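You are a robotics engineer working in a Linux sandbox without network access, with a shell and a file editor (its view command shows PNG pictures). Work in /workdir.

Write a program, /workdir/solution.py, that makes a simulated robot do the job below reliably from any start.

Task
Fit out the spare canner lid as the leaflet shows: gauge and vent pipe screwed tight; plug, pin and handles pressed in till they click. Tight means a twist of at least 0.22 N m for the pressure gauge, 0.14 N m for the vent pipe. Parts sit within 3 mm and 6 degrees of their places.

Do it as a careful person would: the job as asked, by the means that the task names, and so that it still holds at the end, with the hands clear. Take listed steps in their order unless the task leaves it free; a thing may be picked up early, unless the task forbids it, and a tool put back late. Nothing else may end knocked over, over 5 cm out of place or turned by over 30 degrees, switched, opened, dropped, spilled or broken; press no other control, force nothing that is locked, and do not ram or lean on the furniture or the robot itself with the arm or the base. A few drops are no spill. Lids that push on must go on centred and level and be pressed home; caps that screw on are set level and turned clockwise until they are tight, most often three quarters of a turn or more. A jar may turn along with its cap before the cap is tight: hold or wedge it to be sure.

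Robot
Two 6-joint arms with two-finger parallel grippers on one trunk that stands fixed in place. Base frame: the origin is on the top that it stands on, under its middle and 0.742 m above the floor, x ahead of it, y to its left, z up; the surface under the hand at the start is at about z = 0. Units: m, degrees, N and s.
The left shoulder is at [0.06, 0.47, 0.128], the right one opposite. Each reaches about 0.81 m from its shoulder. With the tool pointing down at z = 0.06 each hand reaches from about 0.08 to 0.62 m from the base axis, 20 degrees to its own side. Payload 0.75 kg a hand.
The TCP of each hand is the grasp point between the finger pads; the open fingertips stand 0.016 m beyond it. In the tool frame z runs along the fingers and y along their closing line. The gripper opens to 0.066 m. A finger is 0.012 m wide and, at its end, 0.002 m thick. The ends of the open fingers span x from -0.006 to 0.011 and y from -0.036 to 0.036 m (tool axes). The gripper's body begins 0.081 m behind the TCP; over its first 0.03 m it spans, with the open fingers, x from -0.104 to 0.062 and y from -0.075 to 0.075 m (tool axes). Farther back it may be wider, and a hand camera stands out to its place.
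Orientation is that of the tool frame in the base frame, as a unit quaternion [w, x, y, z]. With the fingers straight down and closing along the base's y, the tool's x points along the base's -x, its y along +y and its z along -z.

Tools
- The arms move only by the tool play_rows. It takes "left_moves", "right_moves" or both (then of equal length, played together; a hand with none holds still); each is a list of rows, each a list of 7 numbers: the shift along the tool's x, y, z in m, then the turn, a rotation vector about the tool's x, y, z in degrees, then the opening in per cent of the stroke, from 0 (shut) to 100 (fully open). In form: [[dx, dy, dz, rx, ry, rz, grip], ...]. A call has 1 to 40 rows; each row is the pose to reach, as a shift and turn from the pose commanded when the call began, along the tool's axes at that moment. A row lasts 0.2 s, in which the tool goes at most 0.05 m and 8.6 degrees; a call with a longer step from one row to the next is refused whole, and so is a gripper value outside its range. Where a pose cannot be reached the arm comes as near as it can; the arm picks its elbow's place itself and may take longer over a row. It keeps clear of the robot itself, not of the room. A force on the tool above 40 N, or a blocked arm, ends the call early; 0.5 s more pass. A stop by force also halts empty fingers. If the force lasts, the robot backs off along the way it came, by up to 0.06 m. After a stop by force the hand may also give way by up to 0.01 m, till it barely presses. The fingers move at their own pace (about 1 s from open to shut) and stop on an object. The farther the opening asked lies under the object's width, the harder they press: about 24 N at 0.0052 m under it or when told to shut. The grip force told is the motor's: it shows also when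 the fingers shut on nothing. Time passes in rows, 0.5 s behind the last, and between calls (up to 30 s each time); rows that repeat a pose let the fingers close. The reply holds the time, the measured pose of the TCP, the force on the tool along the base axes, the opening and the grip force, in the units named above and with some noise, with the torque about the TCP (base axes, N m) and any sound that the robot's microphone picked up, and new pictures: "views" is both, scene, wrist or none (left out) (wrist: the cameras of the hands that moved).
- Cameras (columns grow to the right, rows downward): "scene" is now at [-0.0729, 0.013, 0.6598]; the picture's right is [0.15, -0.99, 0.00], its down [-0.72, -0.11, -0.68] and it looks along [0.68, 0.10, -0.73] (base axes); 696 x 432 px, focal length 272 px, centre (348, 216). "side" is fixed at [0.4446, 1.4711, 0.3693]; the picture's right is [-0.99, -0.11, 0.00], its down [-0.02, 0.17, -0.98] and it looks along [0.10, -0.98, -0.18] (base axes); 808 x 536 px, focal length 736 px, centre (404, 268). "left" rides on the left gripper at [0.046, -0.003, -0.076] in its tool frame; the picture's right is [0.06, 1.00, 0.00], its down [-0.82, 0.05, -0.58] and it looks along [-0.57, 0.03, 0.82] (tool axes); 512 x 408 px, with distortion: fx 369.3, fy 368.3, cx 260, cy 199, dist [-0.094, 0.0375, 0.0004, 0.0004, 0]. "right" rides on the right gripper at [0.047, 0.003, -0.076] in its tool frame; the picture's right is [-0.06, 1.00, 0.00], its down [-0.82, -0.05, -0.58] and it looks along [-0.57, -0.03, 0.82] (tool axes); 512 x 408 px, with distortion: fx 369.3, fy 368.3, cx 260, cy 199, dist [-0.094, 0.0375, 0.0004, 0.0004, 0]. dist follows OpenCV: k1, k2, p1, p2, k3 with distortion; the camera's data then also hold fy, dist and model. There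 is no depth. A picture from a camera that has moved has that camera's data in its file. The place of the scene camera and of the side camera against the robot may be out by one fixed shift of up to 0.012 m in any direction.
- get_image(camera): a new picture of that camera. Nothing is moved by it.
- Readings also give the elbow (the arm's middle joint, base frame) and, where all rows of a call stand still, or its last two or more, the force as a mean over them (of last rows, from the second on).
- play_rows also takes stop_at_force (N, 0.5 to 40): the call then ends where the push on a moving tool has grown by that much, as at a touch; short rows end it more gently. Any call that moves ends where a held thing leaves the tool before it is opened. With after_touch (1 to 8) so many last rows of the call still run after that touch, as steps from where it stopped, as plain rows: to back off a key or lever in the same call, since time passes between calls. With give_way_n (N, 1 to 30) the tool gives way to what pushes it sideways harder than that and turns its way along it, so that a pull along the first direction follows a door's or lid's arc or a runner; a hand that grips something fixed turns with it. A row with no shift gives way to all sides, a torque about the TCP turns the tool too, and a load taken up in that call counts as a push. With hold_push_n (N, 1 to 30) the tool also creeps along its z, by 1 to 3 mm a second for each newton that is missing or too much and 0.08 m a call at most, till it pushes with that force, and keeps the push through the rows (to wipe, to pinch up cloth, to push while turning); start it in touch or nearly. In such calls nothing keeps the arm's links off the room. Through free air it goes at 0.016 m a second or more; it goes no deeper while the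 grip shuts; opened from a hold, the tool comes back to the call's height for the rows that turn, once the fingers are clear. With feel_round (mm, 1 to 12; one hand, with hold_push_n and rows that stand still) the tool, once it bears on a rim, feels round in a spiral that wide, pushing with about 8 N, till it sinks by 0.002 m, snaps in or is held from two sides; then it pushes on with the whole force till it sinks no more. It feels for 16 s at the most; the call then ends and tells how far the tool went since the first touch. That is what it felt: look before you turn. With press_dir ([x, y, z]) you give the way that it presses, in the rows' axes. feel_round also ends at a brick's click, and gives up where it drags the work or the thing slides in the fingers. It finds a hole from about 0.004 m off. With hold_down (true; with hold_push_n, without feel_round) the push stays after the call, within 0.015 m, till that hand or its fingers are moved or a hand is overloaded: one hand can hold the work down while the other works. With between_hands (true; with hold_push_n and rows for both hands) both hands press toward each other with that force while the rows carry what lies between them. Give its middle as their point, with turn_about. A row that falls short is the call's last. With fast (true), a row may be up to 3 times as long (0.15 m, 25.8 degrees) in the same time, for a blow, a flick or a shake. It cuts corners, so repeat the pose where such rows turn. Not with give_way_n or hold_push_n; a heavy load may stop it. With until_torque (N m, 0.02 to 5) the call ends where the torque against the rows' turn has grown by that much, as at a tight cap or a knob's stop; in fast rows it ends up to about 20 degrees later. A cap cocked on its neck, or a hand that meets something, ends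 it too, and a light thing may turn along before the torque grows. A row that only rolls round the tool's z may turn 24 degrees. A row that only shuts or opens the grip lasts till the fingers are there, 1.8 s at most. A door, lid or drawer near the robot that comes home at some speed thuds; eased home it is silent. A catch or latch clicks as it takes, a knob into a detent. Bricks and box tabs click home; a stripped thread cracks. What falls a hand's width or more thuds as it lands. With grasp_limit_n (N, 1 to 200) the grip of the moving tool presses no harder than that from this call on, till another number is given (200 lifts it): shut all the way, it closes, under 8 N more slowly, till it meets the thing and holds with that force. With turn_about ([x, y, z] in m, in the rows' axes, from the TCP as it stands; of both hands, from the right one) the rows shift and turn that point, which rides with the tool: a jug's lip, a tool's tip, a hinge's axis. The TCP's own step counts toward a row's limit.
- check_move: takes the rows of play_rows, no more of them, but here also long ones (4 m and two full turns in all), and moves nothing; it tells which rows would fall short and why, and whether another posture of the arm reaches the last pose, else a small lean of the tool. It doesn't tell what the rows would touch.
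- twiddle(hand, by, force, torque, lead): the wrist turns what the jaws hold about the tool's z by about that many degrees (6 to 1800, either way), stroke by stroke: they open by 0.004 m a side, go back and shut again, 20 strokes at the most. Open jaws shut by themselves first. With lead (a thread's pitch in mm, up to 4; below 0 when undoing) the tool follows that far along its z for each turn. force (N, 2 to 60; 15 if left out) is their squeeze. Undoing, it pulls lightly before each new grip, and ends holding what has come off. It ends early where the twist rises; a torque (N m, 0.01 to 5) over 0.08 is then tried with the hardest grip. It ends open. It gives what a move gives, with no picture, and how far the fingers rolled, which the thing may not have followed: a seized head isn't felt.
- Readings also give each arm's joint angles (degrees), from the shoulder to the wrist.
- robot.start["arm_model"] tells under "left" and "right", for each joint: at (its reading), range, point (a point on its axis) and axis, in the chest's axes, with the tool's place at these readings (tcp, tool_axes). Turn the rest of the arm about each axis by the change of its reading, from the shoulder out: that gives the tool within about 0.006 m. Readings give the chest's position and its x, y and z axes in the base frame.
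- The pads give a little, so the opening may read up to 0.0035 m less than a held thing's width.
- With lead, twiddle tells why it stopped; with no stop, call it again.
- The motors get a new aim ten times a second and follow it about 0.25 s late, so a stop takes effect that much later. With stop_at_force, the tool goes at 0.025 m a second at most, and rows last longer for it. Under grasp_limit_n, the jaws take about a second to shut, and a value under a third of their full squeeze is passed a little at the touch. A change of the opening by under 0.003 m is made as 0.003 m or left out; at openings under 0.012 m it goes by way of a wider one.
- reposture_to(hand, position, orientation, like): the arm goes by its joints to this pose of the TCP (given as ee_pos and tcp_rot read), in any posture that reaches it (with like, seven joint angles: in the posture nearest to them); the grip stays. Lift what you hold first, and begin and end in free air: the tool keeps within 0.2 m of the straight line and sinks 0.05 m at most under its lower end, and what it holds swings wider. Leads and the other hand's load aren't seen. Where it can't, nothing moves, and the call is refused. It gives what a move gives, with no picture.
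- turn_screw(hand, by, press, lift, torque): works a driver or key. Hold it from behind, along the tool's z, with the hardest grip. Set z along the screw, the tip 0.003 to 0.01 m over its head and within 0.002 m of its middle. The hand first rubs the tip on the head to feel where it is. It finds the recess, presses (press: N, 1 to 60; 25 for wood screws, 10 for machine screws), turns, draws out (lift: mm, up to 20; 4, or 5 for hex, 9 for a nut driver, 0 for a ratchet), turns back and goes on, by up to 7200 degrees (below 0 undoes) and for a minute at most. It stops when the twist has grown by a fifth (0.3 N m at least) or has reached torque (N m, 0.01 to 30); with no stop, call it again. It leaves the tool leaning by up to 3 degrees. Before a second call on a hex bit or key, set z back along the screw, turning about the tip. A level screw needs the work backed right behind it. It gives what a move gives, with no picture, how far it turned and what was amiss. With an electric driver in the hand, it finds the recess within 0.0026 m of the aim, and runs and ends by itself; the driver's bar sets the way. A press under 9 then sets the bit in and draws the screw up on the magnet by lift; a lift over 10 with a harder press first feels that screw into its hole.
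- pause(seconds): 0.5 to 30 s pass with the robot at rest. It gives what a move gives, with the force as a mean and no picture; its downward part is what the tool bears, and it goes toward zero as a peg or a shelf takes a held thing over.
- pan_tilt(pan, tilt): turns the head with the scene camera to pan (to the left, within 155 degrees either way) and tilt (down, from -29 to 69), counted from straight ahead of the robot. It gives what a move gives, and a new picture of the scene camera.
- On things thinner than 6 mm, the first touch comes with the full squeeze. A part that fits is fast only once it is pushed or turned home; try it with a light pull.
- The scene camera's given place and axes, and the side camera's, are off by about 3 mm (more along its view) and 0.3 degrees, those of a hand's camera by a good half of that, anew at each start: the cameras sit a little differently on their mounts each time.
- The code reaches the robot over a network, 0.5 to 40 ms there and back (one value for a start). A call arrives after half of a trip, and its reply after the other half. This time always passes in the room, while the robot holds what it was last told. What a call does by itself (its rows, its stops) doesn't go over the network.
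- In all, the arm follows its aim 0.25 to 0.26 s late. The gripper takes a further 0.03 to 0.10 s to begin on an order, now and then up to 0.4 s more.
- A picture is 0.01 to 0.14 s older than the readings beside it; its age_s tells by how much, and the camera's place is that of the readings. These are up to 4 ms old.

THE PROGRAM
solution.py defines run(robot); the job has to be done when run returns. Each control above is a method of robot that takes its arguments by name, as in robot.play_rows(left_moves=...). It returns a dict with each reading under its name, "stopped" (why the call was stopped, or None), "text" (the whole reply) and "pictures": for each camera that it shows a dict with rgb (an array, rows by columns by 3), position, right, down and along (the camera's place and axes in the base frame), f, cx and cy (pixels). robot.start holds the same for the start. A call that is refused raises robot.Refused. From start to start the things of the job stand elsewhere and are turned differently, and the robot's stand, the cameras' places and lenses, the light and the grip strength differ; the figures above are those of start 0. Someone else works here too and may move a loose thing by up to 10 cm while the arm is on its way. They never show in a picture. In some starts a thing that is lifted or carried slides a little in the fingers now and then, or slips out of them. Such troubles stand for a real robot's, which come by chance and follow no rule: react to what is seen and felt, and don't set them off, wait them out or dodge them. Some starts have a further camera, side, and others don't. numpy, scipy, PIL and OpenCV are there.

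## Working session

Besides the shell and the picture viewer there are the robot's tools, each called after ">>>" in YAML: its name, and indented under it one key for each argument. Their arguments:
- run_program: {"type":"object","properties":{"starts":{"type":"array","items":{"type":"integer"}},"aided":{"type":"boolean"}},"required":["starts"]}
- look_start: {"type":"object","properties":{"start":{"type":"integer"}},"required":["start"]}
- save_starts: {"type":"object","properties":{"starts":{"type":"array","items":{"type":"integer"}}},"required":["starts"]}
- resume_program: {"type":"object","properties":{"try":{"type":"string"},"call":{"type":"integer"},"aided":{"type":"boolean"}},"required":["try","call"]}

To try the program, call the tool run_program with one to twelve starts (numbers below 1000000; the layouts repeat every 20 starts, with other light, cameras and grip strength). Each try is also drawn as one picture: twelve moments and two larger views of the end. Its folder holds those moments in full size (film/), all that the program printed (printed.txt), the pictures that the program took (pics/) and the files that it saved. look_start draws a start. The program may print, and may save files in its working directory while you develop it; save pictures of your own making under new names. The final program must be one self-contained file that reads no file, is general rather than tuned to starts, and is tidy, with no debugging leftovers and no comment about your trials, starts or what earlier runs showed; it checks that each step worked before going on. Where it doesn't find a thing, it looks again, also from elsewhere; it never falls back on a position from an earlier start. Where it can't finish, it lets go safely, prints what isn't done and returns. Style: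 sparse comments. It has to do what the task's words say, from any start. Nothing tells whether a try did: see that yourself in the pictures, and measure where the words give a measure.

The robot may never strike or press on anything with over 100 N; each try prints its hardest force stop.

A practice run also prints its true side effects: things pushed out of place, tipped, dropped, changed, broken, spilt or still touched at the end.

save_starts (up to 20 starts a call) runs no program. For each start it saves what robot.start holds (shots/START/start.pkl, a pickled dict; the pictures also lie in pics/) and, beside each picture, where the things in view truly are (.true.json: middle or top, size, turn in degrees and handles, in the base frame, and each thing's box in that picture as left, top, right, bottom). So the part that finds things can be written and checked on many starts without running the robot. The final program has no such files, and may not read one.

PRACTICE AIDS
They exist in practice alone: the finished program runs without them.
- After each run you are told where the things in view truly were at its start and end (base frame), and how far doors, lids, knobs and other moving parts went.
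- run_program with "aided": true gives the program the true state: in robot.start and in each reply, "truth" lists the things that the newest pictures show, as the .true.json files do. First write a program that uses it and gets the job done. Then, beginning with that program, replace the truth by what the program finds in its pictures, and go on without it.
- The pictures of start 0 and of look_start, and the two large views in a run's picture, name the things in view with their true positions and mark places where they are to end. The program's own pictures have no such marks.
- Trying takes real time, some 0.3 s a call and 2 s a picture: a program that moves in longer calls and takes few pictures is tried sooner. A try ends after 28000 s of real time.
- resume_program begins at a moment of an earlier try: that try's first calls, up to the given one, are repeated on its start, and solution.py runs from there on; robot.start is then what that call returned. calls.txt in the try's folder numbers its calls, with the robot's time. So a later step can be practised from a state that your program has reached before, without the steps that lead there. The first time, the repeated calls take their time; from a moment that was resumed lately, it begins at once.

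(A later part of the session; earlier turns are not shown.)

```bash
cd /workdir; cat > dev/m1.py <<'E'
import pickle, json, numpy as np, cv2
rows={}
for s in range(20):
    st=pickle.load(open(f'shots/{s}/start.pkl','rb'))
    t=json.load(open(f'shots/{s}/pics/000_scene.true.json'))
    print('==',s,st['left_ee_pos'],st['right_ee_pos'],st['chest position'], st['pictures']['scene']['position'], [ (k,v) for k,v in st.items() if 'head' in k], list(st['pictures']), st['pictures']['scene']['f'], st['pictures']['left']['f'],st['pictures']['left']['rgb'].shape)
    for th in t['things']:
        rows.setdefault(th['name'],[]).append((s,th))
for n,l in rows.items():
    print(n, set(tuple(th['size']) for s,th in l))
    for s,th in l: print('   ',s,*th['centre'],th['yaw'],th['tilt'],*th['foot_top_z'])
E
python3 dev/m1.py
```

```text
== 0 [0.33, 0.1266, 0.2554] [0.3418, -0.2404, 0.2627] [-0.0, -0.0001, 0.1281] [-0.0729  0.013   0.6598] [('head pan, tilt', [8.5, 46.8])] ['scene', 'right', 'left', 'side'] 272.5 369.3 (408, 512, 3)
== 1 [0.3503, 0.0437, 0.2321] [0.3952, -0.4709, 0.2283] [-0.0, 0.0, 0.1281] [1.112  0.1346 1.4209] [] ['scene', 'right', 'left', 'side'] 542.2 369.3 (408, 512, 3)
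== 2 [0.3472, 0.0635, 0.2326] [0.4132, -0.3481, 0.2347] [-0.0001, 0.0001, 0.1279] [0.9831 0.3181 1.3751] [] ['scene', 'right', 'left', 'side'] 545.7 369.3 (408, 512, 3)
== 3 [0.2876, 0.0167, 0.2324] [0.3973, -0.3539, 0.2553] [0.0, 0.0001, 0.1279] [ 0.7481 -0.007   1.4678] [] ['scene', 'right', 'left', 'side'] 550.2 369.3 (408, 512, 3)
== 4 [0.3457, 0.0696, 0.2319] [0.3381, -0.2455, 0.2346] [0.0, 0.0, 0.128] [0.6151 0.1735 1.4039] [] ['scene', 'right', 'left', 'side'] 513.1 369.3 (408, 512, 3)
== 5 [0.3267, 0.1339, 0.2333] [0.3584, -0.2132, 0.234] [-0.0, -0.0, 0.1279] [-0.0963  0.0166  0.6352] [('head pan, tilt', [14.6, 64.9])] ['scene', 'right', 'left', 'side'] 353.6 369.3 (408, 512, 3)
== 6 [0.3437, 0.0787, 0.2318] [0.2742, -0.224, 0.3088] [-0.0, -0.0001, 0.1281] [0.7055 0.1757 1.4167] [] ['scene', 'right', 'left', 'side'] 516.2 369.3 (408, 512, 3)
== 7 [0.2824, 0.0617, 0.2634] [0.3212, -0.2676, 0.2553] [0.0001, 0.0001, 0.128] [-0.0824 -0.0054  0.6464] [('head pan, tilt', [-4.0, 56.0])] ['scene', 'right', 'left', 'side'] 316.3 369.3 (408, 512, 3)
== 8 [0.3167, 0.1582, 0.2774] [0.3277, -0.1293, 0.2726] [0.0, 0.0001, 0.128] [-0.0758  0.01    0.6551] [('head pan, tilt', [6.8, 49.9])] ['scene', 'right', 'left', 'side'] 261.1 369.3 (408, 512, 3)
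== 9 [0.2873, 0.0242, 0.2323] [0.3046, -0.2873, 0.3278] [-0.0, 0.0, 0.128] [-0.0945 -0.0053  0.635 ] [('head pan, tilt', [-4.6, 65.1])] ['scene', 'right', 'left', 'side'] 270.8 369.3 (408, 512, 3)
== 10 [0.3002, 0.4712, 0.3221] [0.272, -0.2267, 0.328] [0.0, -0.0, 0.1281] [-0.0771 -0.0071  0.653 ] [('head pan, tilt', [-4.9, 51.4])] ['scene', 'right', 'left', 'side'] 292.5 369.3 (408, 512, 3)
== 11 [0.3383, 0.1011, 0.2325] [0.3594, -0.2804, 0.2347] [0.0001, -0.0001, 0.128] [1.0014 0.3509 1.3884] [] ['scene', 'right', 'left', 'side'] 554.2 369.3 (408, 512, 3)
== 12 [0.3234, 0.1407, 0.2334] [0.3151, -0.1582, 0.2338] [-0.0001, -0.0001, 0.1281] [0.8833 0.2792 1.4047] [] ['scene', 'right', 'left', 'side'] 567.8 369.3 (408, 512, 3)
== 13 [0.332, 0.1214, 0.2664] [0.3177, -0.1536, 0.2341] [-0.0, 0.0, 0.1279] [0.617  0.2163 1.4192] [] ['scene', 'right', 'left', 'side'] 545.4 369.3 (408, 512, 3)
== 14 [0.3433, 0.0796, 0.2322] [0.2867, -0.2079, 0.283] [-0.0, -0.0002, 0.1281] [0.6102 0.0188 1.4754] [] ['scene', 'right', 'left', 'side'] 502.4 369.3 (408, 512, 3)
== 15 [0.3503, 0.045, 0.2347] [0.3538, -0.2859, 0.2345] [0.0, -0.0, 0.1279] [0.8097 0.1176 1.4591] [] ['scene', 'right', 'left', 'side'] 526.9 369.3 (408, 512, 3)
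== 16 [0.3435, 0.0791, 0.2319] [0.3275, -0.2596, 0.2573] [-0.0001, -0.0001, 0.1281] [-0.0863  0.0047  0.6423] [('head pan, tilt', [3.7, 59.1])] ['scene', 'right', 'left', 'side'] 331.7 369.3 (408, 512, 3)
== 17 [0.3223, 0.1436, 0.2337] [0.3278, -0.1279, 0.233] [-0.0002, -0.0002, 0.128] [0.9794 0.262  1.4163] [] ['scene', 'right', 'left', 'side'] 583.2 369.3 (408, 512, 3)
== 18 [0.3413, 0.0882, 0.2319] [0.3214, -0.1455, 0.2338] [0.0, 0.0001, 0.128] [-0.0972 -0.001   0.6328] [('head pan, tilt', [-0.9, 67.0])] ['scene', 'right', 'left', 'side'] 282.2 369.3 (408, 512, 3)
== 19 [0.3366, 0.1065, 0.2331] [0.2971, -0.1921, 0.3013] [0.0001, -0.0, 0.128] [0.9201 0.2158 1.4182] [] ['scene', 'right', 'left', 'side'] 527.4 369.3 (408, 512, 3)
gauge washer {(0.027, 0.027, 0.004)}
    0 0.445 -0.315 0.022 -90.0 0 0.02 0.024
    1 0.345 -0.315 0.022 -90.0 0 0.02 0.024
    2 0.345 -0.315 0.022 -90.0 0 0.02 0.024
    3 0.345 -0.315 0.022 -90.0 0 0.02 0.024
    4 0.395 -0.315 0.022 -90.0 0 0.02 0.024
    5 0.395 -0.265 0.022 -90.0 0 0.02 0.024
    6 0.445 -0.315 0.022 -90.0 0 0.02 0.024
    7 0.445 -0.315 0.022 -90.0 0 0.02 0.024
    8 0.445 -0.315 0.022 -90.0 0 0.02 0.024
    9 0.345 -0.315 0.022 -90.0 0 0.02 0.024
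    10 0.445 -0.365 0.022 -90.0 0 0.02 0.024
    11 0.445 -0.315 0.022 -90.0 0 0.02 0.024
    12 0.445 -0.315 0.022 -90.0 0 0.02 0.024
    13 0.445 -0.315 0.022 -90.0 0 0.02 0.024
    14 0.345 -0.315 0.022 -90.0 0 0.02 0.024
    15 0.445 -0.315 0.022 -90.0 0 0.02 0.024
    16 0.345 -0.315 0.022 -90.0 0 0.02 0.024
    17 0.445 -0.315 0.022 -90.0 0 0.02 0.024
    18 0.345 -0.315 0.022 -90.0 0 0.02 0.024
    19 0.445 -0.315 0.022 -90.0 0 0.02 0.024
regulator weight {(0.042, 0.042, 0.05)}
    0 0.483 0.219 0.037 171.0 0 0.012 0.062
    1 0.303 0.379 0.025 18.0 0 0.0 0.05
    2 0.353 0.298 0.037 14.0 0 0.012 0.062
    3 0.39 0.323 0.037 -77.0 0 0.012 0.062
    4 0.432 0.265 0.037 -94.0 0 0.012 0.062
    5 0.209 0.392 0.037 -71.0 0 0.012 0.062
    6 0.22 0.348 0.037 -127.0 0 0.012 0.062
    7 0.276 0.256 0.037 103.0 0 0.012 0.062
    8 0.468 0.404 0.015 -157.0 101 -0.017 0.047
    9 0.192 0.376 0.031 173.0 21 -0.001 0.063
    10 0.284 0.291 0.037 132.0 0 0.012 0.062
    11 0.244 0.402 0.015 -179.0 101 -0.017 0.047
    12 0.474 0.35 0.037 16.0 0 0.012 0.062
    13 0.485 0.278 0.037 -50.0 0 0.012 0.062
    14 0.187 0.391 0.015 0.0 101 -0.017 0.047
    15 0.486 0.376 0.031 63.0 22 -0.003 0.064
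    16 0.369 0.261 0.037 148.0 0 0.012 0.062
    17 0.486 0.333 0.037 64.0 0 0.012 0.062
    18 0.344 0.399 0.015 -3.0 101 -0.017 0.047
    19 0.44 0.354 0.037 -25.0 0 0.012 0.062
weight ring {(0.045, 0.045, 0.007)}
    0 0.37 0.23 0.024 -90.0 0 0.02 0.027
    0 0.37 0.315 0.024 -90.0 0 0.02 0.027
    1 0.27 0.23 0.024 -90.0 0 0.02 0.027
    1 0.27 0.315 0.024 -90.0 0 0.02 0.027
    2 0.27 0.23 0.024 -90.0 0 0.02 0.027
    2 0.27 0.315 0.024 -90.0 0 0.02 0.027
    3 0.27 0.23 0.024 -90.0 0 0.02 0.027
    3 0.27 0.315 0.024 -90.0 0 0.02 0.027
    4 0.32 0.23 0.024 -90.0 0 0.02 0.027
    4 0.32 0.315 0.024 -90.0 0 0.02 0.027
    5 0.32 0.28 0.024 -90.0 0 0.02 0.027
    5 0.32 0.365 0.024 -90.0 0 0.02 0.027
    6 0.37 0.23 0.024 -90.0 0 0.02 0.027
    6 0.37 0.315 0.024 -90.0 0 0.02 0.027
    7 0.37 0.23 0.024 -90.0 0 0.02 0.027
    7 0.37 0.315 0.024 -90.0 0 0.02 0.027
    8 0.37 0.23 0.024 -90.0 0 0.02 0.027
    8 0.37 0.315 0.024 -90.0 0 0.02 0.027
    9 0.27 0.23 0.024 -90.0 0 0.02 0.027
    9 0.27 0.315 0.024 -90.0 0 0.02 0.027
    10 0.37 0.18 0.024 -90.0 0 0.02 0.027
    10 0.37 0.265 0.024 -90.0 0 0.02 0.027
    11 0.37 0.23 0.024 -90.0 0 0.02 0.027
    11 0.37 0.315 0.024 -90.0 0 0.02 0.027
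    12 0.37 0.23 0.024 -90.0 0 0.02 0.027
    12 0.37 0.315 0.024 -90.0 0 0.02 0.027
    13 0.37 0.23 0.024 -90.0 0 0.02 0.027
    13 0.37 0.315 0.024 -90.0 0 0.02 0.027
    14 0.27 0.23 0.024 -90.0 0 0.02 0.027
    14 0.27 0.315 0.024 -90.0 0 0.02 0.027
    15 0.37 0.23 0.024 -90.0 0 0.02 0.027
    15 0.37 0.315 0.024 -90.0 0 0.02 0.027
    16 0.27 0.23 0.024 -90.0 0 0.02 0.027
    16 0.27 0.315 0.024 -90.0 0 0.02 0.027
    17 0.37 0.23 0.024 -90.0 0 0.02 0.027
    17 0.37 0.315 0.024 -90.0 0 0.02 0.027
    18 0.27 0.23 0.024 -90.0 0 0.02 0.027
    18 0.27 0.315 0.024 -90.0 0 0.02 0.027
    19 0.37 0.23 0.024 -90.0 0 0.02 0.027
    19 0.37 0.315 0.024 -90.0 0 0.02 0.027
pressure gauge {(0.056, 0.023, 0.078)}
    0 0.514 -0.273 0.023 -19.0 90 0.012 0.035
    1 0.428 -0.237 0.02 81.0 105 -0.002 0.042
    2 0.414 -0.383 0.019 54.0 100 -0.004 0.042
    3 0.401 -0.339 0.023 -61.0 90 0.012 0.035
    4 0.484 -0.172 0.019 -128.0 79 -0.004 0.041
    5 0.476 -0.158 0.02 121.0 103 -0.004 0.045
    6 0.388 -0.386 0.018 48.0 101 -0.001 0.037
    7 0.449 -0.377 0.02 -22.0 104 -0.003 0.043
    8 0.541 -0.097 0.016 -32.0 82 -0.007 0.039
    9 0.357 -0.361 0.023 -118.0 90 0.011 0.035
    10 0.406 -0.323 0.023 -32.0 90 0.011 0.035
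    11 0.523 -0.137 0.021 63.0 105 -0.004 0.046
    12 0.546 -0.154 0.011 33.0 90 -0.001 0.023
    13 0.533 -0.099 0.018 82.0 102 -0.001 0.038
    14 0.293 -0.376 0.02 93.0 89 -0.002 0.041
    15 0.406 -0.23 0.023 40.0 90 0.011 0.035
    16 0.374 -0.375 0.02 -64.0 98 -0.004 0.044
    17 0.402 -0.23 0.023 59.0 90 0.011 0.035
    18 0.425 -0.117 0.021 74.0 105 -0.003 0.044
    19 0.555 -0.062 0.011 135.0 90 -0.001 0.023
vent pipe {(0.027, 0.027, 0.04)}
    0 0.196 0.298 0.026 -145.0 90 0.012 0.039
    1 0.086 0.245 0.015 -151.0 85 0.0 0.03
    2 0.381 0.375 0.014 158.0 90 0.0 0.027
    3 0.355 0.23 0.032 -90.0 0 0.012 0.052
    4 0.107 0.123 0.01 -37.0 110 -0.01 0.03
    5 0.435 0.332 0.026 96.0 85 0.007 0.045
    6 0.24 0.212 0.026 -98.0 90 0.012 0.039
    7 0.486 0.397 0.014 66.0 90 0.0 0.027
    8 0.241 0.213 0.026 107.0 85 0.007 0.045
    9 0.328 0.343 0.026 -160.0 86 0.007 0.045
    10 0.453 0.262 0.026 -171.0 90 0.012 0.039
    11 0.482 0.35 0.026 20.0 90 0.012 0.039
    12 0.281 0.331 0.026 -65.0 90 0.012 0.039
    13 0.301 0.415 0.014 -116.0 88 -0.005 0.033
    14 0.355 0.23 0.032 -90.0 0 0.012 0.052
    15 0.267 0.345 0.026 133.0 85 0.007 0.045
    16 0.382 0.392 0.014 -41.0 90 0.0 0.027
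    17 0.24 0.317 0.026 -119.0 90 0.012 0.039
    18 0.206 0.228 0.026 -153.0 85 0.007 0.045
    19 0.217 0.317 0.026 67.0 90 0.012 0.039
safety plug {(0.022, 0.022, 0.019)}
    0 0.543 -0.19 0.01 -31.0 0 0.0 0.019
    1 0.277 -0.356 0.022 57.0 0 0.012 0.031
    2 0.367 -0.207 0.022 -97.0 0 0.012 0.031
    3 0.372 -0.273 0.022 1.0 0 0.012 0.031
    4 0.442 -0.314 0.022 -146.0 0 0.012 0.031
    5 0.326 -0.303 0.022 -114.0 0 0.012 0.031
    6 0.503 -0.312 0.022 -156.0 0 0.012 0.031
    7 0.509 -0.297 0.022 135.0 0 0.012 0.031
    8 0.532 -0.241 0.01 -45.0 0 0.0 0.019
    9 0.254 -0.272 0.022 -38.0 0 0.012 0.031
    10 0.495 -0.383 0.022 -143.0 0 0.012 0.031
    11 0.411 -0.401 0.01 -109.0 0 0.0 0.019
    12 0.545 -0.226 0.01 113.0 0 0.0 0.019
    13 0.532 -0.308 0.009 -114.0 52 -0.009 0.027
    14 0.395 -0.263 0.022 -121.0 0 0.012 0.031
    15 0.395 -0.381 0.01 -144.0 0 0.0 0.019
    16 0.355 -0.231 0.022 111.0 0 0.012 0.031
    17 0.507 -0.221 0.022 81.0 0 0.012 0.031
    18 0.379 -0.414 0.01 -27.0 180 0.0 0.019
    19 0.428 -0.396 0.01 105.0 0 0.0 0.019
lock pin {(0.015, 0.015, 0.025)}
    0 0.438 -0.403 0.007 -169.0 90 -0.003 0.018
    1 0.441 -0.128 0.008 53.0 90 -0.002 0.017
    2 0.452 -0.235 0.008 104.0 90 -0.002 0.017
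    3 0.225 -0.399 0.008 -107.0 90 -0.003 0.018
    4 0.321 -0.286 0.02 61.0 90 0.012 0.027
    5 0.305 -0.25 0.02 12.0 90 0.009 0.03
    6 0.397 -0.234 0.02 171.0 90 0.012 0.027
    7 0.403 -0.207 0.02 -18.0 90 0.011 0.028
    8 0.477 -0.358 0.02 -141.0 90 0.009 0.03
    9 0.399 -0.224 0.02 92.0 90 0.01 0.029
    10 0.497 -0.272 0.02 -144.0 90 0.012 0.027
    11 0.467 -0.41 0.007 -155.0 90 -0.001 0.016
    12 0.493 -0.405 0.007 -19.0 90 -0.001 0.016
    13 0.445 -0.35 0.02 -168.0 90 0.012 0.027
    14 0.425 -0.244 0.013 -51.0 180 0.0 0.025
    15 0.436 -0.361 0.02 -92.0 90 0.011 0.028
    16 0.32 -0.418 0.008 -11.0 90 0.0 0.015
    17 0.348 -0.391 0.013 -79.0 180 0.0 0.025
    18 0.384 -0.253 0.02 19.0 90 0.012 0.027
    19 0.5 -0.261 0.02 101.0 90 0.012 0.027
lid handle {(0.03, 0.09, 0.022)}
    0 0.298 0.24 0.023 -31.0 0 0.012 0.034
    0 0.226 -0.272 0.023 142.0 0 0.012 0.034
    1 0.181 0.266 0.023 -131.0 0 0.012 0.034
    1 0.109 -0.342 0.023 -130.0 0 0.012 0.034
    2 0.103 0.273 0.023 131.0 0 0.012 0.034
    2 0.154 -0.339 0.023 -117.0 0 0.012 0.034
    3 0.097 0.23 0.023 99.0 0 0.012 0.034
    3 0.125 -0.268 0.023 -64.0 0 0.012 0.034
    4 0.18 0.281 0.023 71.0 0 0.012 0.034
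    4 0.185 -0.336 0.023 -40.0 0 0.012 0.034
    5 0.21 0.28 0.023 -134.0 0 0.012 0.034
    5 0.19 -0.259 0.023 93.0 0 0.012 0.034
    6 0.255 0.255 0.023 -90.0 0 0.012 0.034
    6 0.289 -0.381 0.02 156.0 11 0.0 0.04
    7 0.173 0.308 0.019 -138.0 11 0.0 0.038
    7 0.179 -0.278 0.02 -119.0 11 0.0 0.04
    8 0.237 0.387 0.015 -135.0 90 0.0 0.03
    8 0.282 -0.379 0.02 176.0 12 0.0 0.041
    9 0.178 0.254 0.023 46.0 0 0.012 0.034
    9 0.1 -0.251 0.023 57.0 0 0.012 0.034
    10 0.189 0.171 0.022 67.0 14 0.0 0.044
    10 0.224 -0.365 0.023 57.0 0 0.012 0.034
    11 0.255 0.255 0.023 -90.0 0 0.012 0.034
    11 0.2 -0.295 0.023 -180.0 0 0.012 0.034
    12 0.185 0.259 0.021 -111.0 13 0.0 0.042
    12 0.265 -0.291 0.023 165.0 0 0.012 0.034
    13 0.281 0.259 0.023 -26.0 0 0.012 0.034
    13 0.298 -0.296 0.023 153.0 0 0.012 0.034
    14 0.098 0.276 0.023 -177.0 0 0.012 0.034
    14 0.12 -0.249 0.023 16.0 0 0.012 0.034
    15 0.451 0.267 0.023 -87.0 0 0.012 0.034
    15 0.183 -0.324 0.017 0.0 32 0.0 0.035
    16 0.083 0.259 0.02 -159.0 18 0.0 0.04
    16 0.218 -0.282 0.023 -155.0 0 0.012 0.034
    17 0.4 0.391 0.011 -102.0 0 0.0 0.022
    17 0.308 -0.277 0.023 -115.0 0 0.012 0.034
    18 0.176 0.372 0.019 118.0 14 0.0 0.038
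    18 0.186 -0.234 0.023 77.0 0 0.012 0.034
    19 0.298 0.304 0.023 -169.0 0 0.012 0.034
    19 0.294 -0.306 0.023 148.0 0 0.012 0.034
spare canner lid {(0.352, 0.27, 0.059)}
    0 0.345 -0.005 0.042 -90.0 0 0.012 0.071
    1 0.245 -0.005 0.042 -90.0 0 0.012 0.071
    2 0.245 -0.005 0.042 -90.0 0 0.012 0.071
    3 0.245 -0.005 0.042 -90.0 0 0.012 0.071
    4 0.295 -0.005 0.042 -90.0 0 0.012 0.071
    5 0.295 0.045 0.042 -90.0 0 0.012 0.071
    6 0.345 -0.005 0.042 -90.0 0 0.012 0.071
    7 0.345 -0.005 0.042 -90.0 0 0.012 0.071
    8 0.345 -0.005 0.042 -90.0 0 0.012 0.071
    9 0.245 -0.005 0.042 -90.0 0 0.012 0.071
    10 0.345 -0.055 0.042 -90.0 0 0.012 0.071
    11 0.345 -0.005 0.042 -90.0 0 0.012 0.071
    12 0.345 -0.005 0.042 -90.0 0 0.012 0.071
    13 0.345 -0.005 0.042 -90.0 0 0.012 0.071
    14 0.245 -0.005 0.042 -90.0 0 0.012 0.071
    15 0.345 -0.005 0.042 -90.0 0 0.012 0.071
    16 0.245 -0.005 0.042 -90.0 0 0.012 0.071
    17 0.345 -0.005 0.042 -90.0 0 0.012 0.071
    18 0.245 -0.005 0.042 -90.0 0 0.012 0.071
    19 0.345 -0.005 0.042 -90.0 0 0.012 0.071
canner board {(0.72, 0.32, 0.032)}
    0 0.355 -0.005 0.016 -90.0 0 0.0 0.032
    1 0.255 -0.005 0.016 -90.0 0 0.0 0.032
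    2 0.255 -0.005 0.016 -90.0 0 0.0 0.032
    3 0.255 -0.005 0.016 -90.0 0 0.0 0.032
    4 0.305 -0.005 0.016 -90.0 0 0.0 0.032
    5 0.305 0.045 0.016 -90.0 0 0.0 0.032
    6 0.355 -0.005 0.016 -90.0 0 0.0 0.032
    7 0.355 -0.005 0.016 -90.0 0 0.0 0.032
    8 0.355 -0.005 0.016 -90.0 0 0.0 0.032
    9 0.255 -0.005 0.016 -90.0 0 0.0 0.032
    10 0.355 -0.055 0.016 -90.0 0 0.0 0.032
    11 0.355 -0.005 0.016 -90.0 0 0.0 0.032
    12 0.355 -0.005 0.016 -90.0 0 0.0 0.032
    13 0.355 -0.005 0.016 -90.0 0 0.0 0.032
    14 0.255 -0.005 0.016 -90.0 0 0.0 0.032
    15 0.355 -0.005 0.016 -90.0 0 0.0 0.032
    16 0.255 -0.005 0.016 -90.0 0 0.0 0.032
    17 0.355 -0.005 0.016 -90.0 0 0.0 0.032
    18 0.255 -0.005 0.016 -90.0 0 0.0 0.032
    19 0.355 -0.005 0.016 -90.0 0 0.0 0.032
canner leaflet {(0.42, 0.193, 0.265)}
    0 0.632 0.2 0.133 -91.0 0 0.0 0.265
    1 0.536 0.225 0.133 -89.0 0 0.0 0.265
    2 0.538 0.199 0.133 -90.0 0 0.0 0.265
    3 0.525 0.215 0.133 -90.0 0 0.0 0.265
    4 0.575 0.215 0.133 -90.0 0 0.0 0.265
    5 0.582 0.227 0.133 -90.0 0 0.0 0.265
    6 0.636 0.199 0.133 -91.0 0 0.0 0.265
    7 0.627 0.227 0.133 -90.0 0 0.0 0.265
    8 0.636 0.232 0.133 -90.0 0 0.0 0.265
    9 0.525 0.215 0.133 -90.0 0 0.0 0.265
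    11 0.625 0.215 0.133 -90.0 0 0.0 0.265
    12 0.632 0.254 0.133 -90.0 0 0.0 0.265
    13 0.633 0.178 0.133 -90.0 0 0.0 0.265
    14 0.533 0.194 0.133 -88.0 0 0.0 0.265
    15 0.638 0.211 0.133 -90.0 0 0.0 0.265
    16 0.531 0.185 0.133 -92.0 0 0.0 0.265
    17 0.63 0.183 0.133 -89.0 0 0.0 0.265
    18 0.525 0.215 0.133 -90.0 0 0.0 0.265
    19 0.636 0.231 0.133 -90.0 0 0.0 0.265
```

```bash
cd /workdir; cat > dev/m2.py <<'E'
import pickle, json, numpy as np, cv2
for s in range(20):
    st=pickle.load(open(f'shots/{s}/start.pkl','rb'))
    p=st['pictures']['scene']; q=st['pictures']['side']
    print(s,p['rgb'].shape,p['position'],p['along'],p['f'],'|',q['rgb'].shape,q['position'],q['f'])
E
python3 dev/m2.py
```

```text
0 (432, 696, 3) [-0.0729  0.013   0.6598] [ 0.6772  0.1012 -0.7288] 272.5 | (536, 808, 3) [0.4446 1.4711 0.3693] 736.3
1 (432, 696, 3) [1.112  0.1346 1.4209] [-0.3889 -0.2553 -0.8852] 542.2 | (536, 808, 3) [-0.0631  0.6701  0.8301] 645.8
2 (432, 696, 3) [0.9831 0.3181 1.3751] [-0.3102 -0.3654 -0.8777] 545.7 | (536, 808, 3) [-0.1067  1.3009  0.4724] 736.3
3 (432, 696, 3) [ 0.7481 -0.007   1.4678] [-0.2019 -0.1589 -0.9664] 550.2 | (536, 808, 3) [-0.2288  0.7112  1.1758] 735.5
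4 (432, 696, 3) [0.6151 0.1735 1.4039] [-0.0375 -0.142  -0.9892] 513.1 | (536, 808, 3) [-0.696   1.5094  1.4081] 736.3
5 (432, 696, 3) [-0.0963  0.0166  0.6352] [ 0.4099  0.1065 -0.9059] 353.6 | (536, 808, 3) [0.2405 1.1005 0.379 ] 736.3
6 (432, 696, 3) [0.7055 0.1757 1.4167] [-0.0684 -0.2118 -0.9749] 516.2 | (536, 808, 3) [-0.0242  0.6684  0.7325] 579.6
7 (432, 696, 3) [-0.0824 -0.0054  0.6464] [ 0.5578 -0.0388 -0.8291] 316.3 | (536, 808, 3) [0.4205 1.1292 0.4164] 717.7
8 (432, 696, 3) [-0.0758  0.01    0.6551] [ 0.6395  0.0763 -0.765 ] 261.1 | (536, 808, 3) [0.4957 1.1397 0.5022] 693.8
9 (432, 696, 3) [-0.0945 -0.0053  0.635 ] [ 0.4204 -0.0338 -0.9067] 270.8 | (536, 808, 3) [0.4681 1.1059 0.5756] 656.9
10 (432, 696, 3) [-0.0771 -0.0071  0.653 ] [ 0.6221 -0.053  -0.7812] 292.5 | (536, 808, 3) [0.3758 1.1934 0.246 ] 736.3
11 (432, 696, 3) [1.0014 0.3509 1.3884] [-0.2518 -0.3636 -0.8969] 554.2 | (536, 808, 3) [-0.0362  0.9207  0.3278] 736.3
12 (432, 696, 3) [0.8833 0.2792 1.4047] [-0.1464 -0.2928 -0.9449] 567.8 | (536, 808, 3) [0.0735 0.9782 0.3085] 736.3
13 (432, 696, 3) [0.617  0.2163 1.4192] [-0.0368 -0.1685 -0.985 ] 545.4 | (536, 808, 3) [-0.3621  1.0128  1.416 ] 736.3
14 (432, 696, 3) [0.6102 0.0188 1.4754] [-0.0758 -0.1528 -0.9853] 502.4 | (536, 808, 3) [-0.1389  0.8557  1.1751] 736.3
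15 (432, 696, 3) [0.8097 0.1176 1.4591] [-0.1479 -0.2294 -0.962 ] 526.9 | (536, 808, 3) [-0.0745  0.7613  1.2224] 715.0
16 (432, 696, 3) [-0.0863  0.0047  0.6423] [ 0.5126  0.0333 -0.858 ] 331.7 | (536, 808, 3) [0.6653 1.1713 0.5052] 640.8
17 (432, 696, 3) [0.9794 0.262  1.4163] [-0.2206 -0.3336 -0.9166] 583.2 | (536, 808, 3) [-0.2576 -1.674   0.4722] 736.3
18 (432, 696, 3) [-0.0972 -0.001   0.6328] [ 0.3899 -0.0058 -0.9208] 282.2 | (536, 808, 3) [0.4501 1.1235 0.5659] 736.3
19 (432, 696, 3) [0.9201 0.2158 1.4182] [-0.1932 -0.3049 -0.9326] 527.4 | (536, 808, 3) [0.138  0.9897 0.3543] 736.3
```

>>> look_start:
  start: 3

```text
time_s: 0.0
left_ee_pos: [0.2876, 0.0167, 0.2324]
left_tcp_rot: [-0.005, 0.004, 1.0, 0.01]
left_contact_force: [1.2, 0.1, 0.8]
left_wrist_torque: [0.03, 0.02, -0.01]
left_finger_gap: 0.0659
left_grip_force: 0.1
left_joint angles: [63.3, 37.3, 0.0, 33.0, 0.1, 111.0, 62.8]
left_elbow: [0.1631, 0.2651, 0.3311]
right_ee_pos: [0.3973, -0.3539, 0.2553]
right_tcp_rot: [-0.009, 0.004, 1.0, -0.004]
right_contact_force: [-0.4, -0.2, -0.7]
right_wrist_torque: [0.03, -0.01, -0.01]
right_finger_gap: 0.0659
right_grip_force: 0.1
right_joint angles: [19.1, 0.4, 0.0, 84.3, -0.1, 96.4, 19.4]
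right_elbow: [0.118, -0.45, 0.4281]
chest position: [0.0, 0.0001, 0.1279]
chest axes: [[1.0, 0.0, 0.0], [0.0, 1.0, 0.0], [0.0, 0.0, 1.0]]
pictures: runs/002_start3/pics/000_scene.png, runs/002_start3/pics/000_right.png, runs/002_start3/pics/000_left.png, runs/002_start3/pics/000_side.png
```

View /workdir/runs/002_start3/pics/000_scene.png

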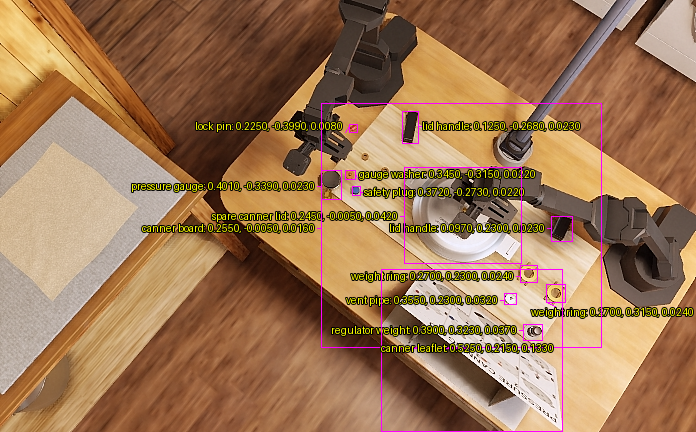

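View /workdir/runs/002_start3/pics/000_side.png

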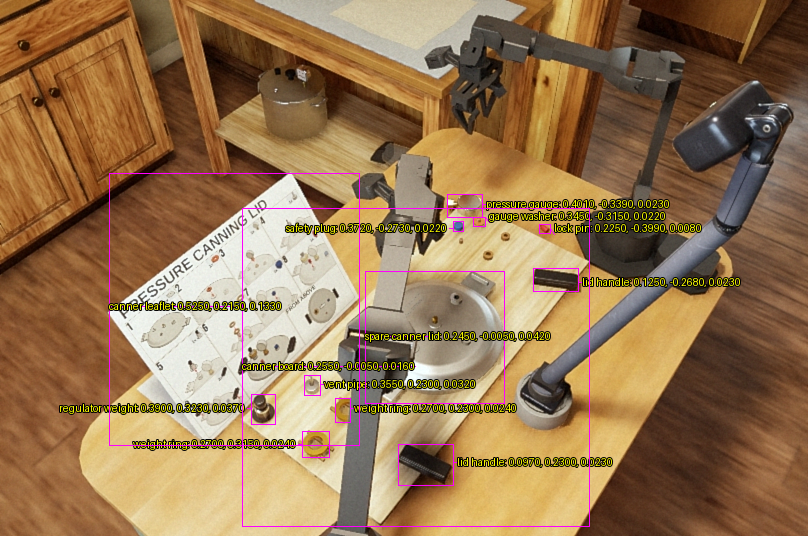

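View /workdir/runs/002_start3/pics/000_left.png

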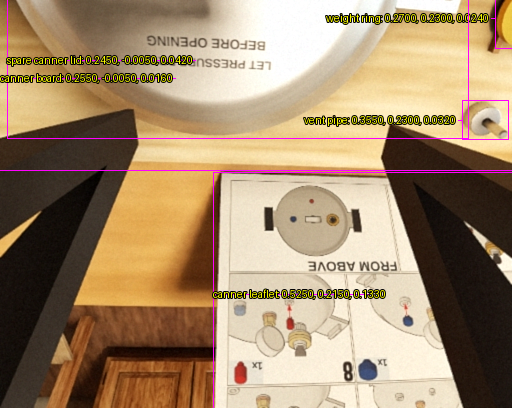

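```bash
cd /workdir; cat > dev/lib0.py <<'E'
import numpy as np, cv2, pickle, time
from scipy.spatial.transform import Rotation as Rot

def quat_R(q):
    return Rot.from_quat([q[1], q[2], q[3], q[0]]).as_matrix()
def rv(v):
    return Rot.from_rotvec(np.radians(v)).as_matrix()
def rvec(R):
    return np.degrees(Rot.from_matrix(R).as_rotvec())
DOWN = np.diag([-1., 1., -1.])
def pose_R(yaw=0, pitch=0, roll=0):
    return rv([0,0,yaw]) @ rv([0,-pitch,0]) @ DOWN @ rv([0,0,roll])

class Arm:
    def __init__(s, robot, name):
        s.robot=robot; s.name=name; s.r=robot.start
        s.p, s.R = s.meas(); s.grip=100
    def meas(s):
        return np.array(s.r[s.name+'_ee_pos']), quat_R(s.r[s.name+'_tcp_rot'])
    def rows(s,p,R,grip,step=0.04,astep=8,hold=0):
        d=s.R.T@(np.array(p)-s.p); w=rvec(s.R.T@R)
        n=max(1,int(np.ceil(max(np.linalg.norm(d)/step,np.linalg.norm(w)/astep))))
        rows=[[*map(float,d*k/n),*map(float,w*k/n),grip] for k in range(1,n+1)]
        return rows+[rows[-1]]*hold
    def go(s,p,R=None,grip=None,step=0.04,hold=1,**kw):
        if R is None: R=s.R
        if grip is not None: s.grip=grip
        rows=s.rows(p,R,s.grip,step=step,hold=hold)
        s.r=s.robot.play_rows(**{s.name+'_moves':rows},**kw)
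        s.p=np.array(p,float); s.R=R
        mp,mR=s.meas()
        print(s.name,'t',s.r['time_s'],'cmd',s.p.round(4),'err mm',((mp-s.p)*1000).round(1),'deg',rvec(mR@R.T).round(1),'F',s.r[s.name+'_contact_force'],s.r['stopped'])
        return s.r
E
cat dev/lib0.py > solution.py; cat >> solution.py <<'E'

def run(robot):
    L=Arm(robot,'left'); Rr=Arm(robot,'right')
    tr={t['name']:t for t in robot.start['truth']} if isinstance(robot.start['truth'],list) else None
    print(type(robot.start['truth']), list(robot.start.keys()))
    lf=np.array(tr['canner leaflet']['centre'])
    foot=np.array([lf[0]-0.0965,lf[1],0.0]); up=np.array([0.5,0,0.866]); n=np.array([-0.866,0,0.5])
    R=pose_R(0,25)
    cam=np.array([0.046,-0.003,-0.076])
    first=True
    for (u,v,d) in [(0,0.15,0.33)]+[(u,v,0.15) for v in (0.20,0.12,0.05) for u in (0.15,0.05,-0.05,-0.15)]:
        c=foot+np.array([0,u,0])+up*(v+0.03)+n*d
        r=L.go(c-R@cam,R,views='wrist')
        if first: print(r['text']); print(r.keys()); first=False
E
```

```text
(no output)
```

>>> run_program:
  starts: [0]
  aided: true

```text
start 0: the program ran to its end; ended at 20 s after 13 calls; force stops 0; side effects: none; picture: runs/003_start0/film.png
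truly, at the start (base frame, m): gauge washer middle [0.445, -0.315, 0.022], turned -90.0 degrees; regulator weight middle [0.483, 0.219, 0.037], turned 171.0 degrees; weight ring middle [0.37, 0.23, 0.024], turned -90.0 degrees; weight ring middle [0.37, 0.315, 0.024], turned -90.0 degrees; pressure gauge middle [0.514, -0.273, 0.023], turned -19.0 degrees; vent pipe middle [0.196, 0.298, 0.026], turned -145.0 degrees; safety plug middle [0.543, -0.19, 0.01], turned -31.0 degrees; lock pin middle [0.438, -0.403, 0.007], turned -169.0 degrees; lid handle middle [0.298, 0.24, 0.023], turned -31.0 degrees; lid handle middle [0.226, -0.272, 0.023], turned 142.0 degrees; spare canner lid middle [0.345, -0.005, 0.042], turned -90.0 degrees; canner board middle [0.355, -0.005, 0.016], turned -90.0 degrees; canner leaflet middle [0.632, 0.2, 0.133], turned -91.0 degrees
truly, at the end (base frame, m): gauge washer middle [0.445, -0.315, 0.022], turned -90.0 degrees; regulator weight middle [0.483, 0.219, 0.037], turned 171.0 degrees; weight ring middle [0.37, 0.23, 0.024], turned -90.0 degrees; weight ring middle [0.37, 0.315, 0.024], turned -90.0 degrees; pressure gauge middle [0.514, -0.273, 0.023], turned -19.0 degrees; vent pipe middle [0.196, 0.298, 0.026], turned -145.0 degrees; safety plug middle [0.543, -0.19, 0.01], turned -31.0 degrees; lock pin middle [0.438, -0.403, 0.007], turned -169.0 degrees; lid handle middle [0.298, 0.24, 0.023], turned -31.0 degrees; lid handle middle [0.226, -0.272, 0.023], turned 142.0 degrees; canner leaflet middle [0.632, 0.2, 0.133], turned -91.0 degrees; spare canner lid middle [0.345, -0.005, 0.042], turned -90.0 degrees; canner board middle [0.355, -0.005, 0.016], turned -90.0 degrees; press leaflet middle [0.554, 0.325, -0.184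], turned -90.0 degrees; drum nut middle [0.34, 0.135, -0.299], turned -90.0 degrees; drum hood middle [0.31, 0.27, -0.284], turned -90.0 degrees
ct_force: [4.3, -5.0, 2.2]
left_wrist_torque: [-0.01, 0.1, 0.06]
left_finger_gap: 0.066
left_grip_force: 0.1
left_joint angles: [45.0, 4.7, 0.0, 80.1, -17.2, 78.0, 46.0]
left_elbow: [0.119, 0.411, 0.422]
right_ee_pos: [0.3418, -0.2406, 0.2627]
right_tcp_rot: [-0.007, -0.004, 1.0, -0.008]
right_contact_force: [0.5, -0.1, 0.6]
right_wrist_torque: [0.04, -0.03, 0.05]
right_finger_gap: 0.066
right_grip_force: 0.1
right_joint angles: [39.2, 1.9, 0.0, 81.0, -0.2, 98.2, 38.8]
right_elbow: [0.1138, -0.426, 0.426]
left joints allow a turn about the tool's z of: [220.0, -130.0]
chest position: [-0.0, -0.0001, 0.1281]
chest axes: [[1.0, 0.0, 0.0], [0.0, 1.0, 0.0], [0.0, 0.0, 1.0]]
head pan, tilt: [8.5, 46.8]
dict_keys(['stopped', 'text', 'time_s', 'left_ee_pos', 'left_tcp_rot', 'left_contact_force', 'left_wrist_torque', 'left_finger_gap', 'left_grip_force', 'left_joint angles', 'left_elbow', 'right_ee_pos', 'right_tcp_rot', 'right_contact_force', 'right_wrist_torque', 'right_finger_gap', 'right_grip_force', 'right_joint angles', 'right_elbow', "left joints allow a turn about the tool's z of", 'chest position', 'chest axes', 'head pan, tilt', 'truth', 'pictures'])
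left t 3.5 cmd [0.5944 0.353  0.2247] err mm [-2.4 -0.1 -3.4] deg [-0.8  0.7  0.3] F [-7.0, 2.8, -2.2] None
left t 4.9 cmd [0.5944 0.253  0.2247] err mm [-0.9 -0.9 -0.4] deg [-0.5  0.8 -0.3] F [-7.9, 3.1, -3.9] None
left t 6.1 cmd [0.5944 0.153  0.2247] err mm [-0.4 22.6 -3.4] deg [-0.2  0.8 -0.3] F [-3.2, 2.0, -0.6] None
left t 6.8 cmd [0.5944 0.053  0.2247] err mm [  0.4 122.2   0.4] deg [-0.5  0.3 -0.2] F [-0.4, -0.1, 0.7] None
left t 9.5 cmd [0.5544 0.353  0.1555] err mm [ -3.4 123.9 -10.2] deg [-1.1  1.2  0.2] F [7.4, -0.3, -0.3] None
left t 10.8 cmd [0.5544 0.253  0.1555] err mm [ -8.6 125.7  -2. ] deg [-0.9  0.6 -0.2] F [-5.4, 1.7, -2.5] None
left t 12.2 cmd [0.5544 0.153  0.1555] err mm [ -5.3 127.1  -1.1] deg [-0.6  0.6 -0.1] F [-5.7, 2.3, -1.2] None
left t 13.5 cmd [0.5544 0.053  0.1555] err mm [ -7.  123.    1.5] deg [-0.3  0.5 -0.3] F [-5.5, 4.8, -1.4] None
left t 15.8 cmd [0.5194 0.353  0.0948] err mm [ -4.7 121.8  -7.5] deg [-1.2  1.   0.1] F [5.2, -0.9, -0.6] None
left t 17.2 cmd [0.5194 0.253  0.0948] err mm [ -7.5 127.3  -1.3] deg [-0.8  0.5  0.1] F [-5.1, 1.4, -0.7] None
left t 18.5 cmd [0.5194 0.153  0.0948] err mm [ -6.1 124.    2.1] deg [-0.6  0.4 -0.1] F [-4.5, 3.1, -0.2] None
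left t 19.9 cmd [0.5194 0.053  0.0948] err mm [ -4.8 126.9   3.2] deg [-0.3  0.5 -0.2] F [-4.7, 3.6, 0.1] None
```

```bash
cd /workdir; ls runs/003_start0 runs/003_start0/pics; cat runs/003_start0/calls.txt | cut -c1-200; head -20 runs/003_start0/printed.txt | cut -c1-600
cat > dev/mont.py <<'E'
import sys,cv2,numpy as np
# usage: mont.py out cols scale rot files...
out,cols,sc,rot=sys.argv[1],int(sys.argv[2]),float(sys.argv[3]),int(sys.argv[4])
ims=[]
for f in sys.argv[5:]:
    im=cv2.imread(f)
    if rot: im=im[::-1,::-1].copy()
    im=cv2.resize(im,None,fx=sc,fy=sc,interpolation=cv2.INTER_CUBIC if sc>1 else cv2.INTER_AREA)
    cv2.putText(im,f.split('/')[-1][:-4],(4,14),0,0.45,(0,255,0),1)
    ims.append(im)
h=max(i.shape[0] for i in ims); w=max(i.shape[1] for i in ims)
rows=(len(ims)+cols-1)//cols
M=np.zeros((rows*h,cols*w,3),np.uint8)
for k,i in enumerate(ims): M[k//cols*h:k//cols*h+i.shape[0],k%cols*w:k%cols*w+i.shape[1]]=i
cv2.imwrite(out,M)
E
python3 dev/mont.py view/a.png 3 1 1 runs/003_start0/pics/*_left.png
```

```text
runs/003_start0:
calls.txt
film
film.png
pics
printed.txt
solution.py

runs/003_start0/pics:
000_left.json
000_left.png
000_right.json
000_right.png
000_scene.json
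000_scene.png
000_side.json
000_side.png
001_left.json
001_left.png
002_left.json
002_left.png
003_left.json
003_left.png
004_left.json
004_left.png
006_left.json
006_left.png
007_left.json
007_left.png
008_left.json
008_left.png
009_left.json
009_left.png
011_left.json
011_left.png
012_left.json
012_left.png
013_left.json
013_left.png
015_left.json
015_left.png
016_left.json
016_left.png
1 1.6 s play_rows
2 3.5 s play_rows
3 4.9 s play_rows
4 6.1 s play_rows
5 6.8 s play_rows
6 9.5 s play_rows
7 10.8 s play_rows
8 12.2 s play_rows
9 13.5 s play_rows
10 15.8 s play_rows
11 17.2 s play_rows
12 18.5 s play_rows
13 19.9 s play_rows
<class 'list'> ['stopped', 'text', 'time_s', 'left_ee_pos', 'left_tcp_rot', 'left_contact_force', 'left_wrist_torque', 'left_finger_gap', 'left_grip_force', 'left_joint angles', 'left_elbow', 'right_ee_pos', 'right_tcp_rot', 'right_contact_force', 'right_wrist_torque', 'right_finger_gap', 'right_grip_force', 'right_joint angles', 'right_elbow', 'chest position', 'chest axes', 'head pan, tilt', 'truth', 'pictures', 'arm_model']
left t 1.6 cmd [0.4135 0.203  0.2714] err mm [-0.4 -3.4 -3.8] deg [-0.1  0.6  0.1] F [4.3, -5.0, 2.2] None
time_s: 1.6
left_ee_pos: [0.4131, 0.1996, 0.2676]
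left_tcp_rot: [0.211, -0.001, 0.977, -0.001]
left_contact_force: [4.3, -5.0, 2.2]
left_wrist_torque: [-0.01, 0.1, 0.06]
left_finger_gap: 0.066
left_grip_force: 0.1
left_joint angles: [45.0, 4.7, 0.0, 80.1, -17.2, 78.0, 46.0]
left_elbow: [0.119, 0.411, 0.422]
right_ee_pos: [0.3418, -0.2406, 0.2627]
right_tcp_rot: [-0.007, -0.004, 1.0, -0.008]
right_contact_force: [0.5, -0.1, 0.6]
right_wrist_torque: [0.04, -0.03, 0.05]
right_finger_gap: 0.066
right_grip_force: 0.1
right_joint angles: [39.2, 1.9, 0.0, 81.0, -0.2, 98.2, 38.8]
right_elbow: [0.1138, -0.426, 0.426]
left joints allow a turn about the tool's z of: [220.0, -130.0]
```

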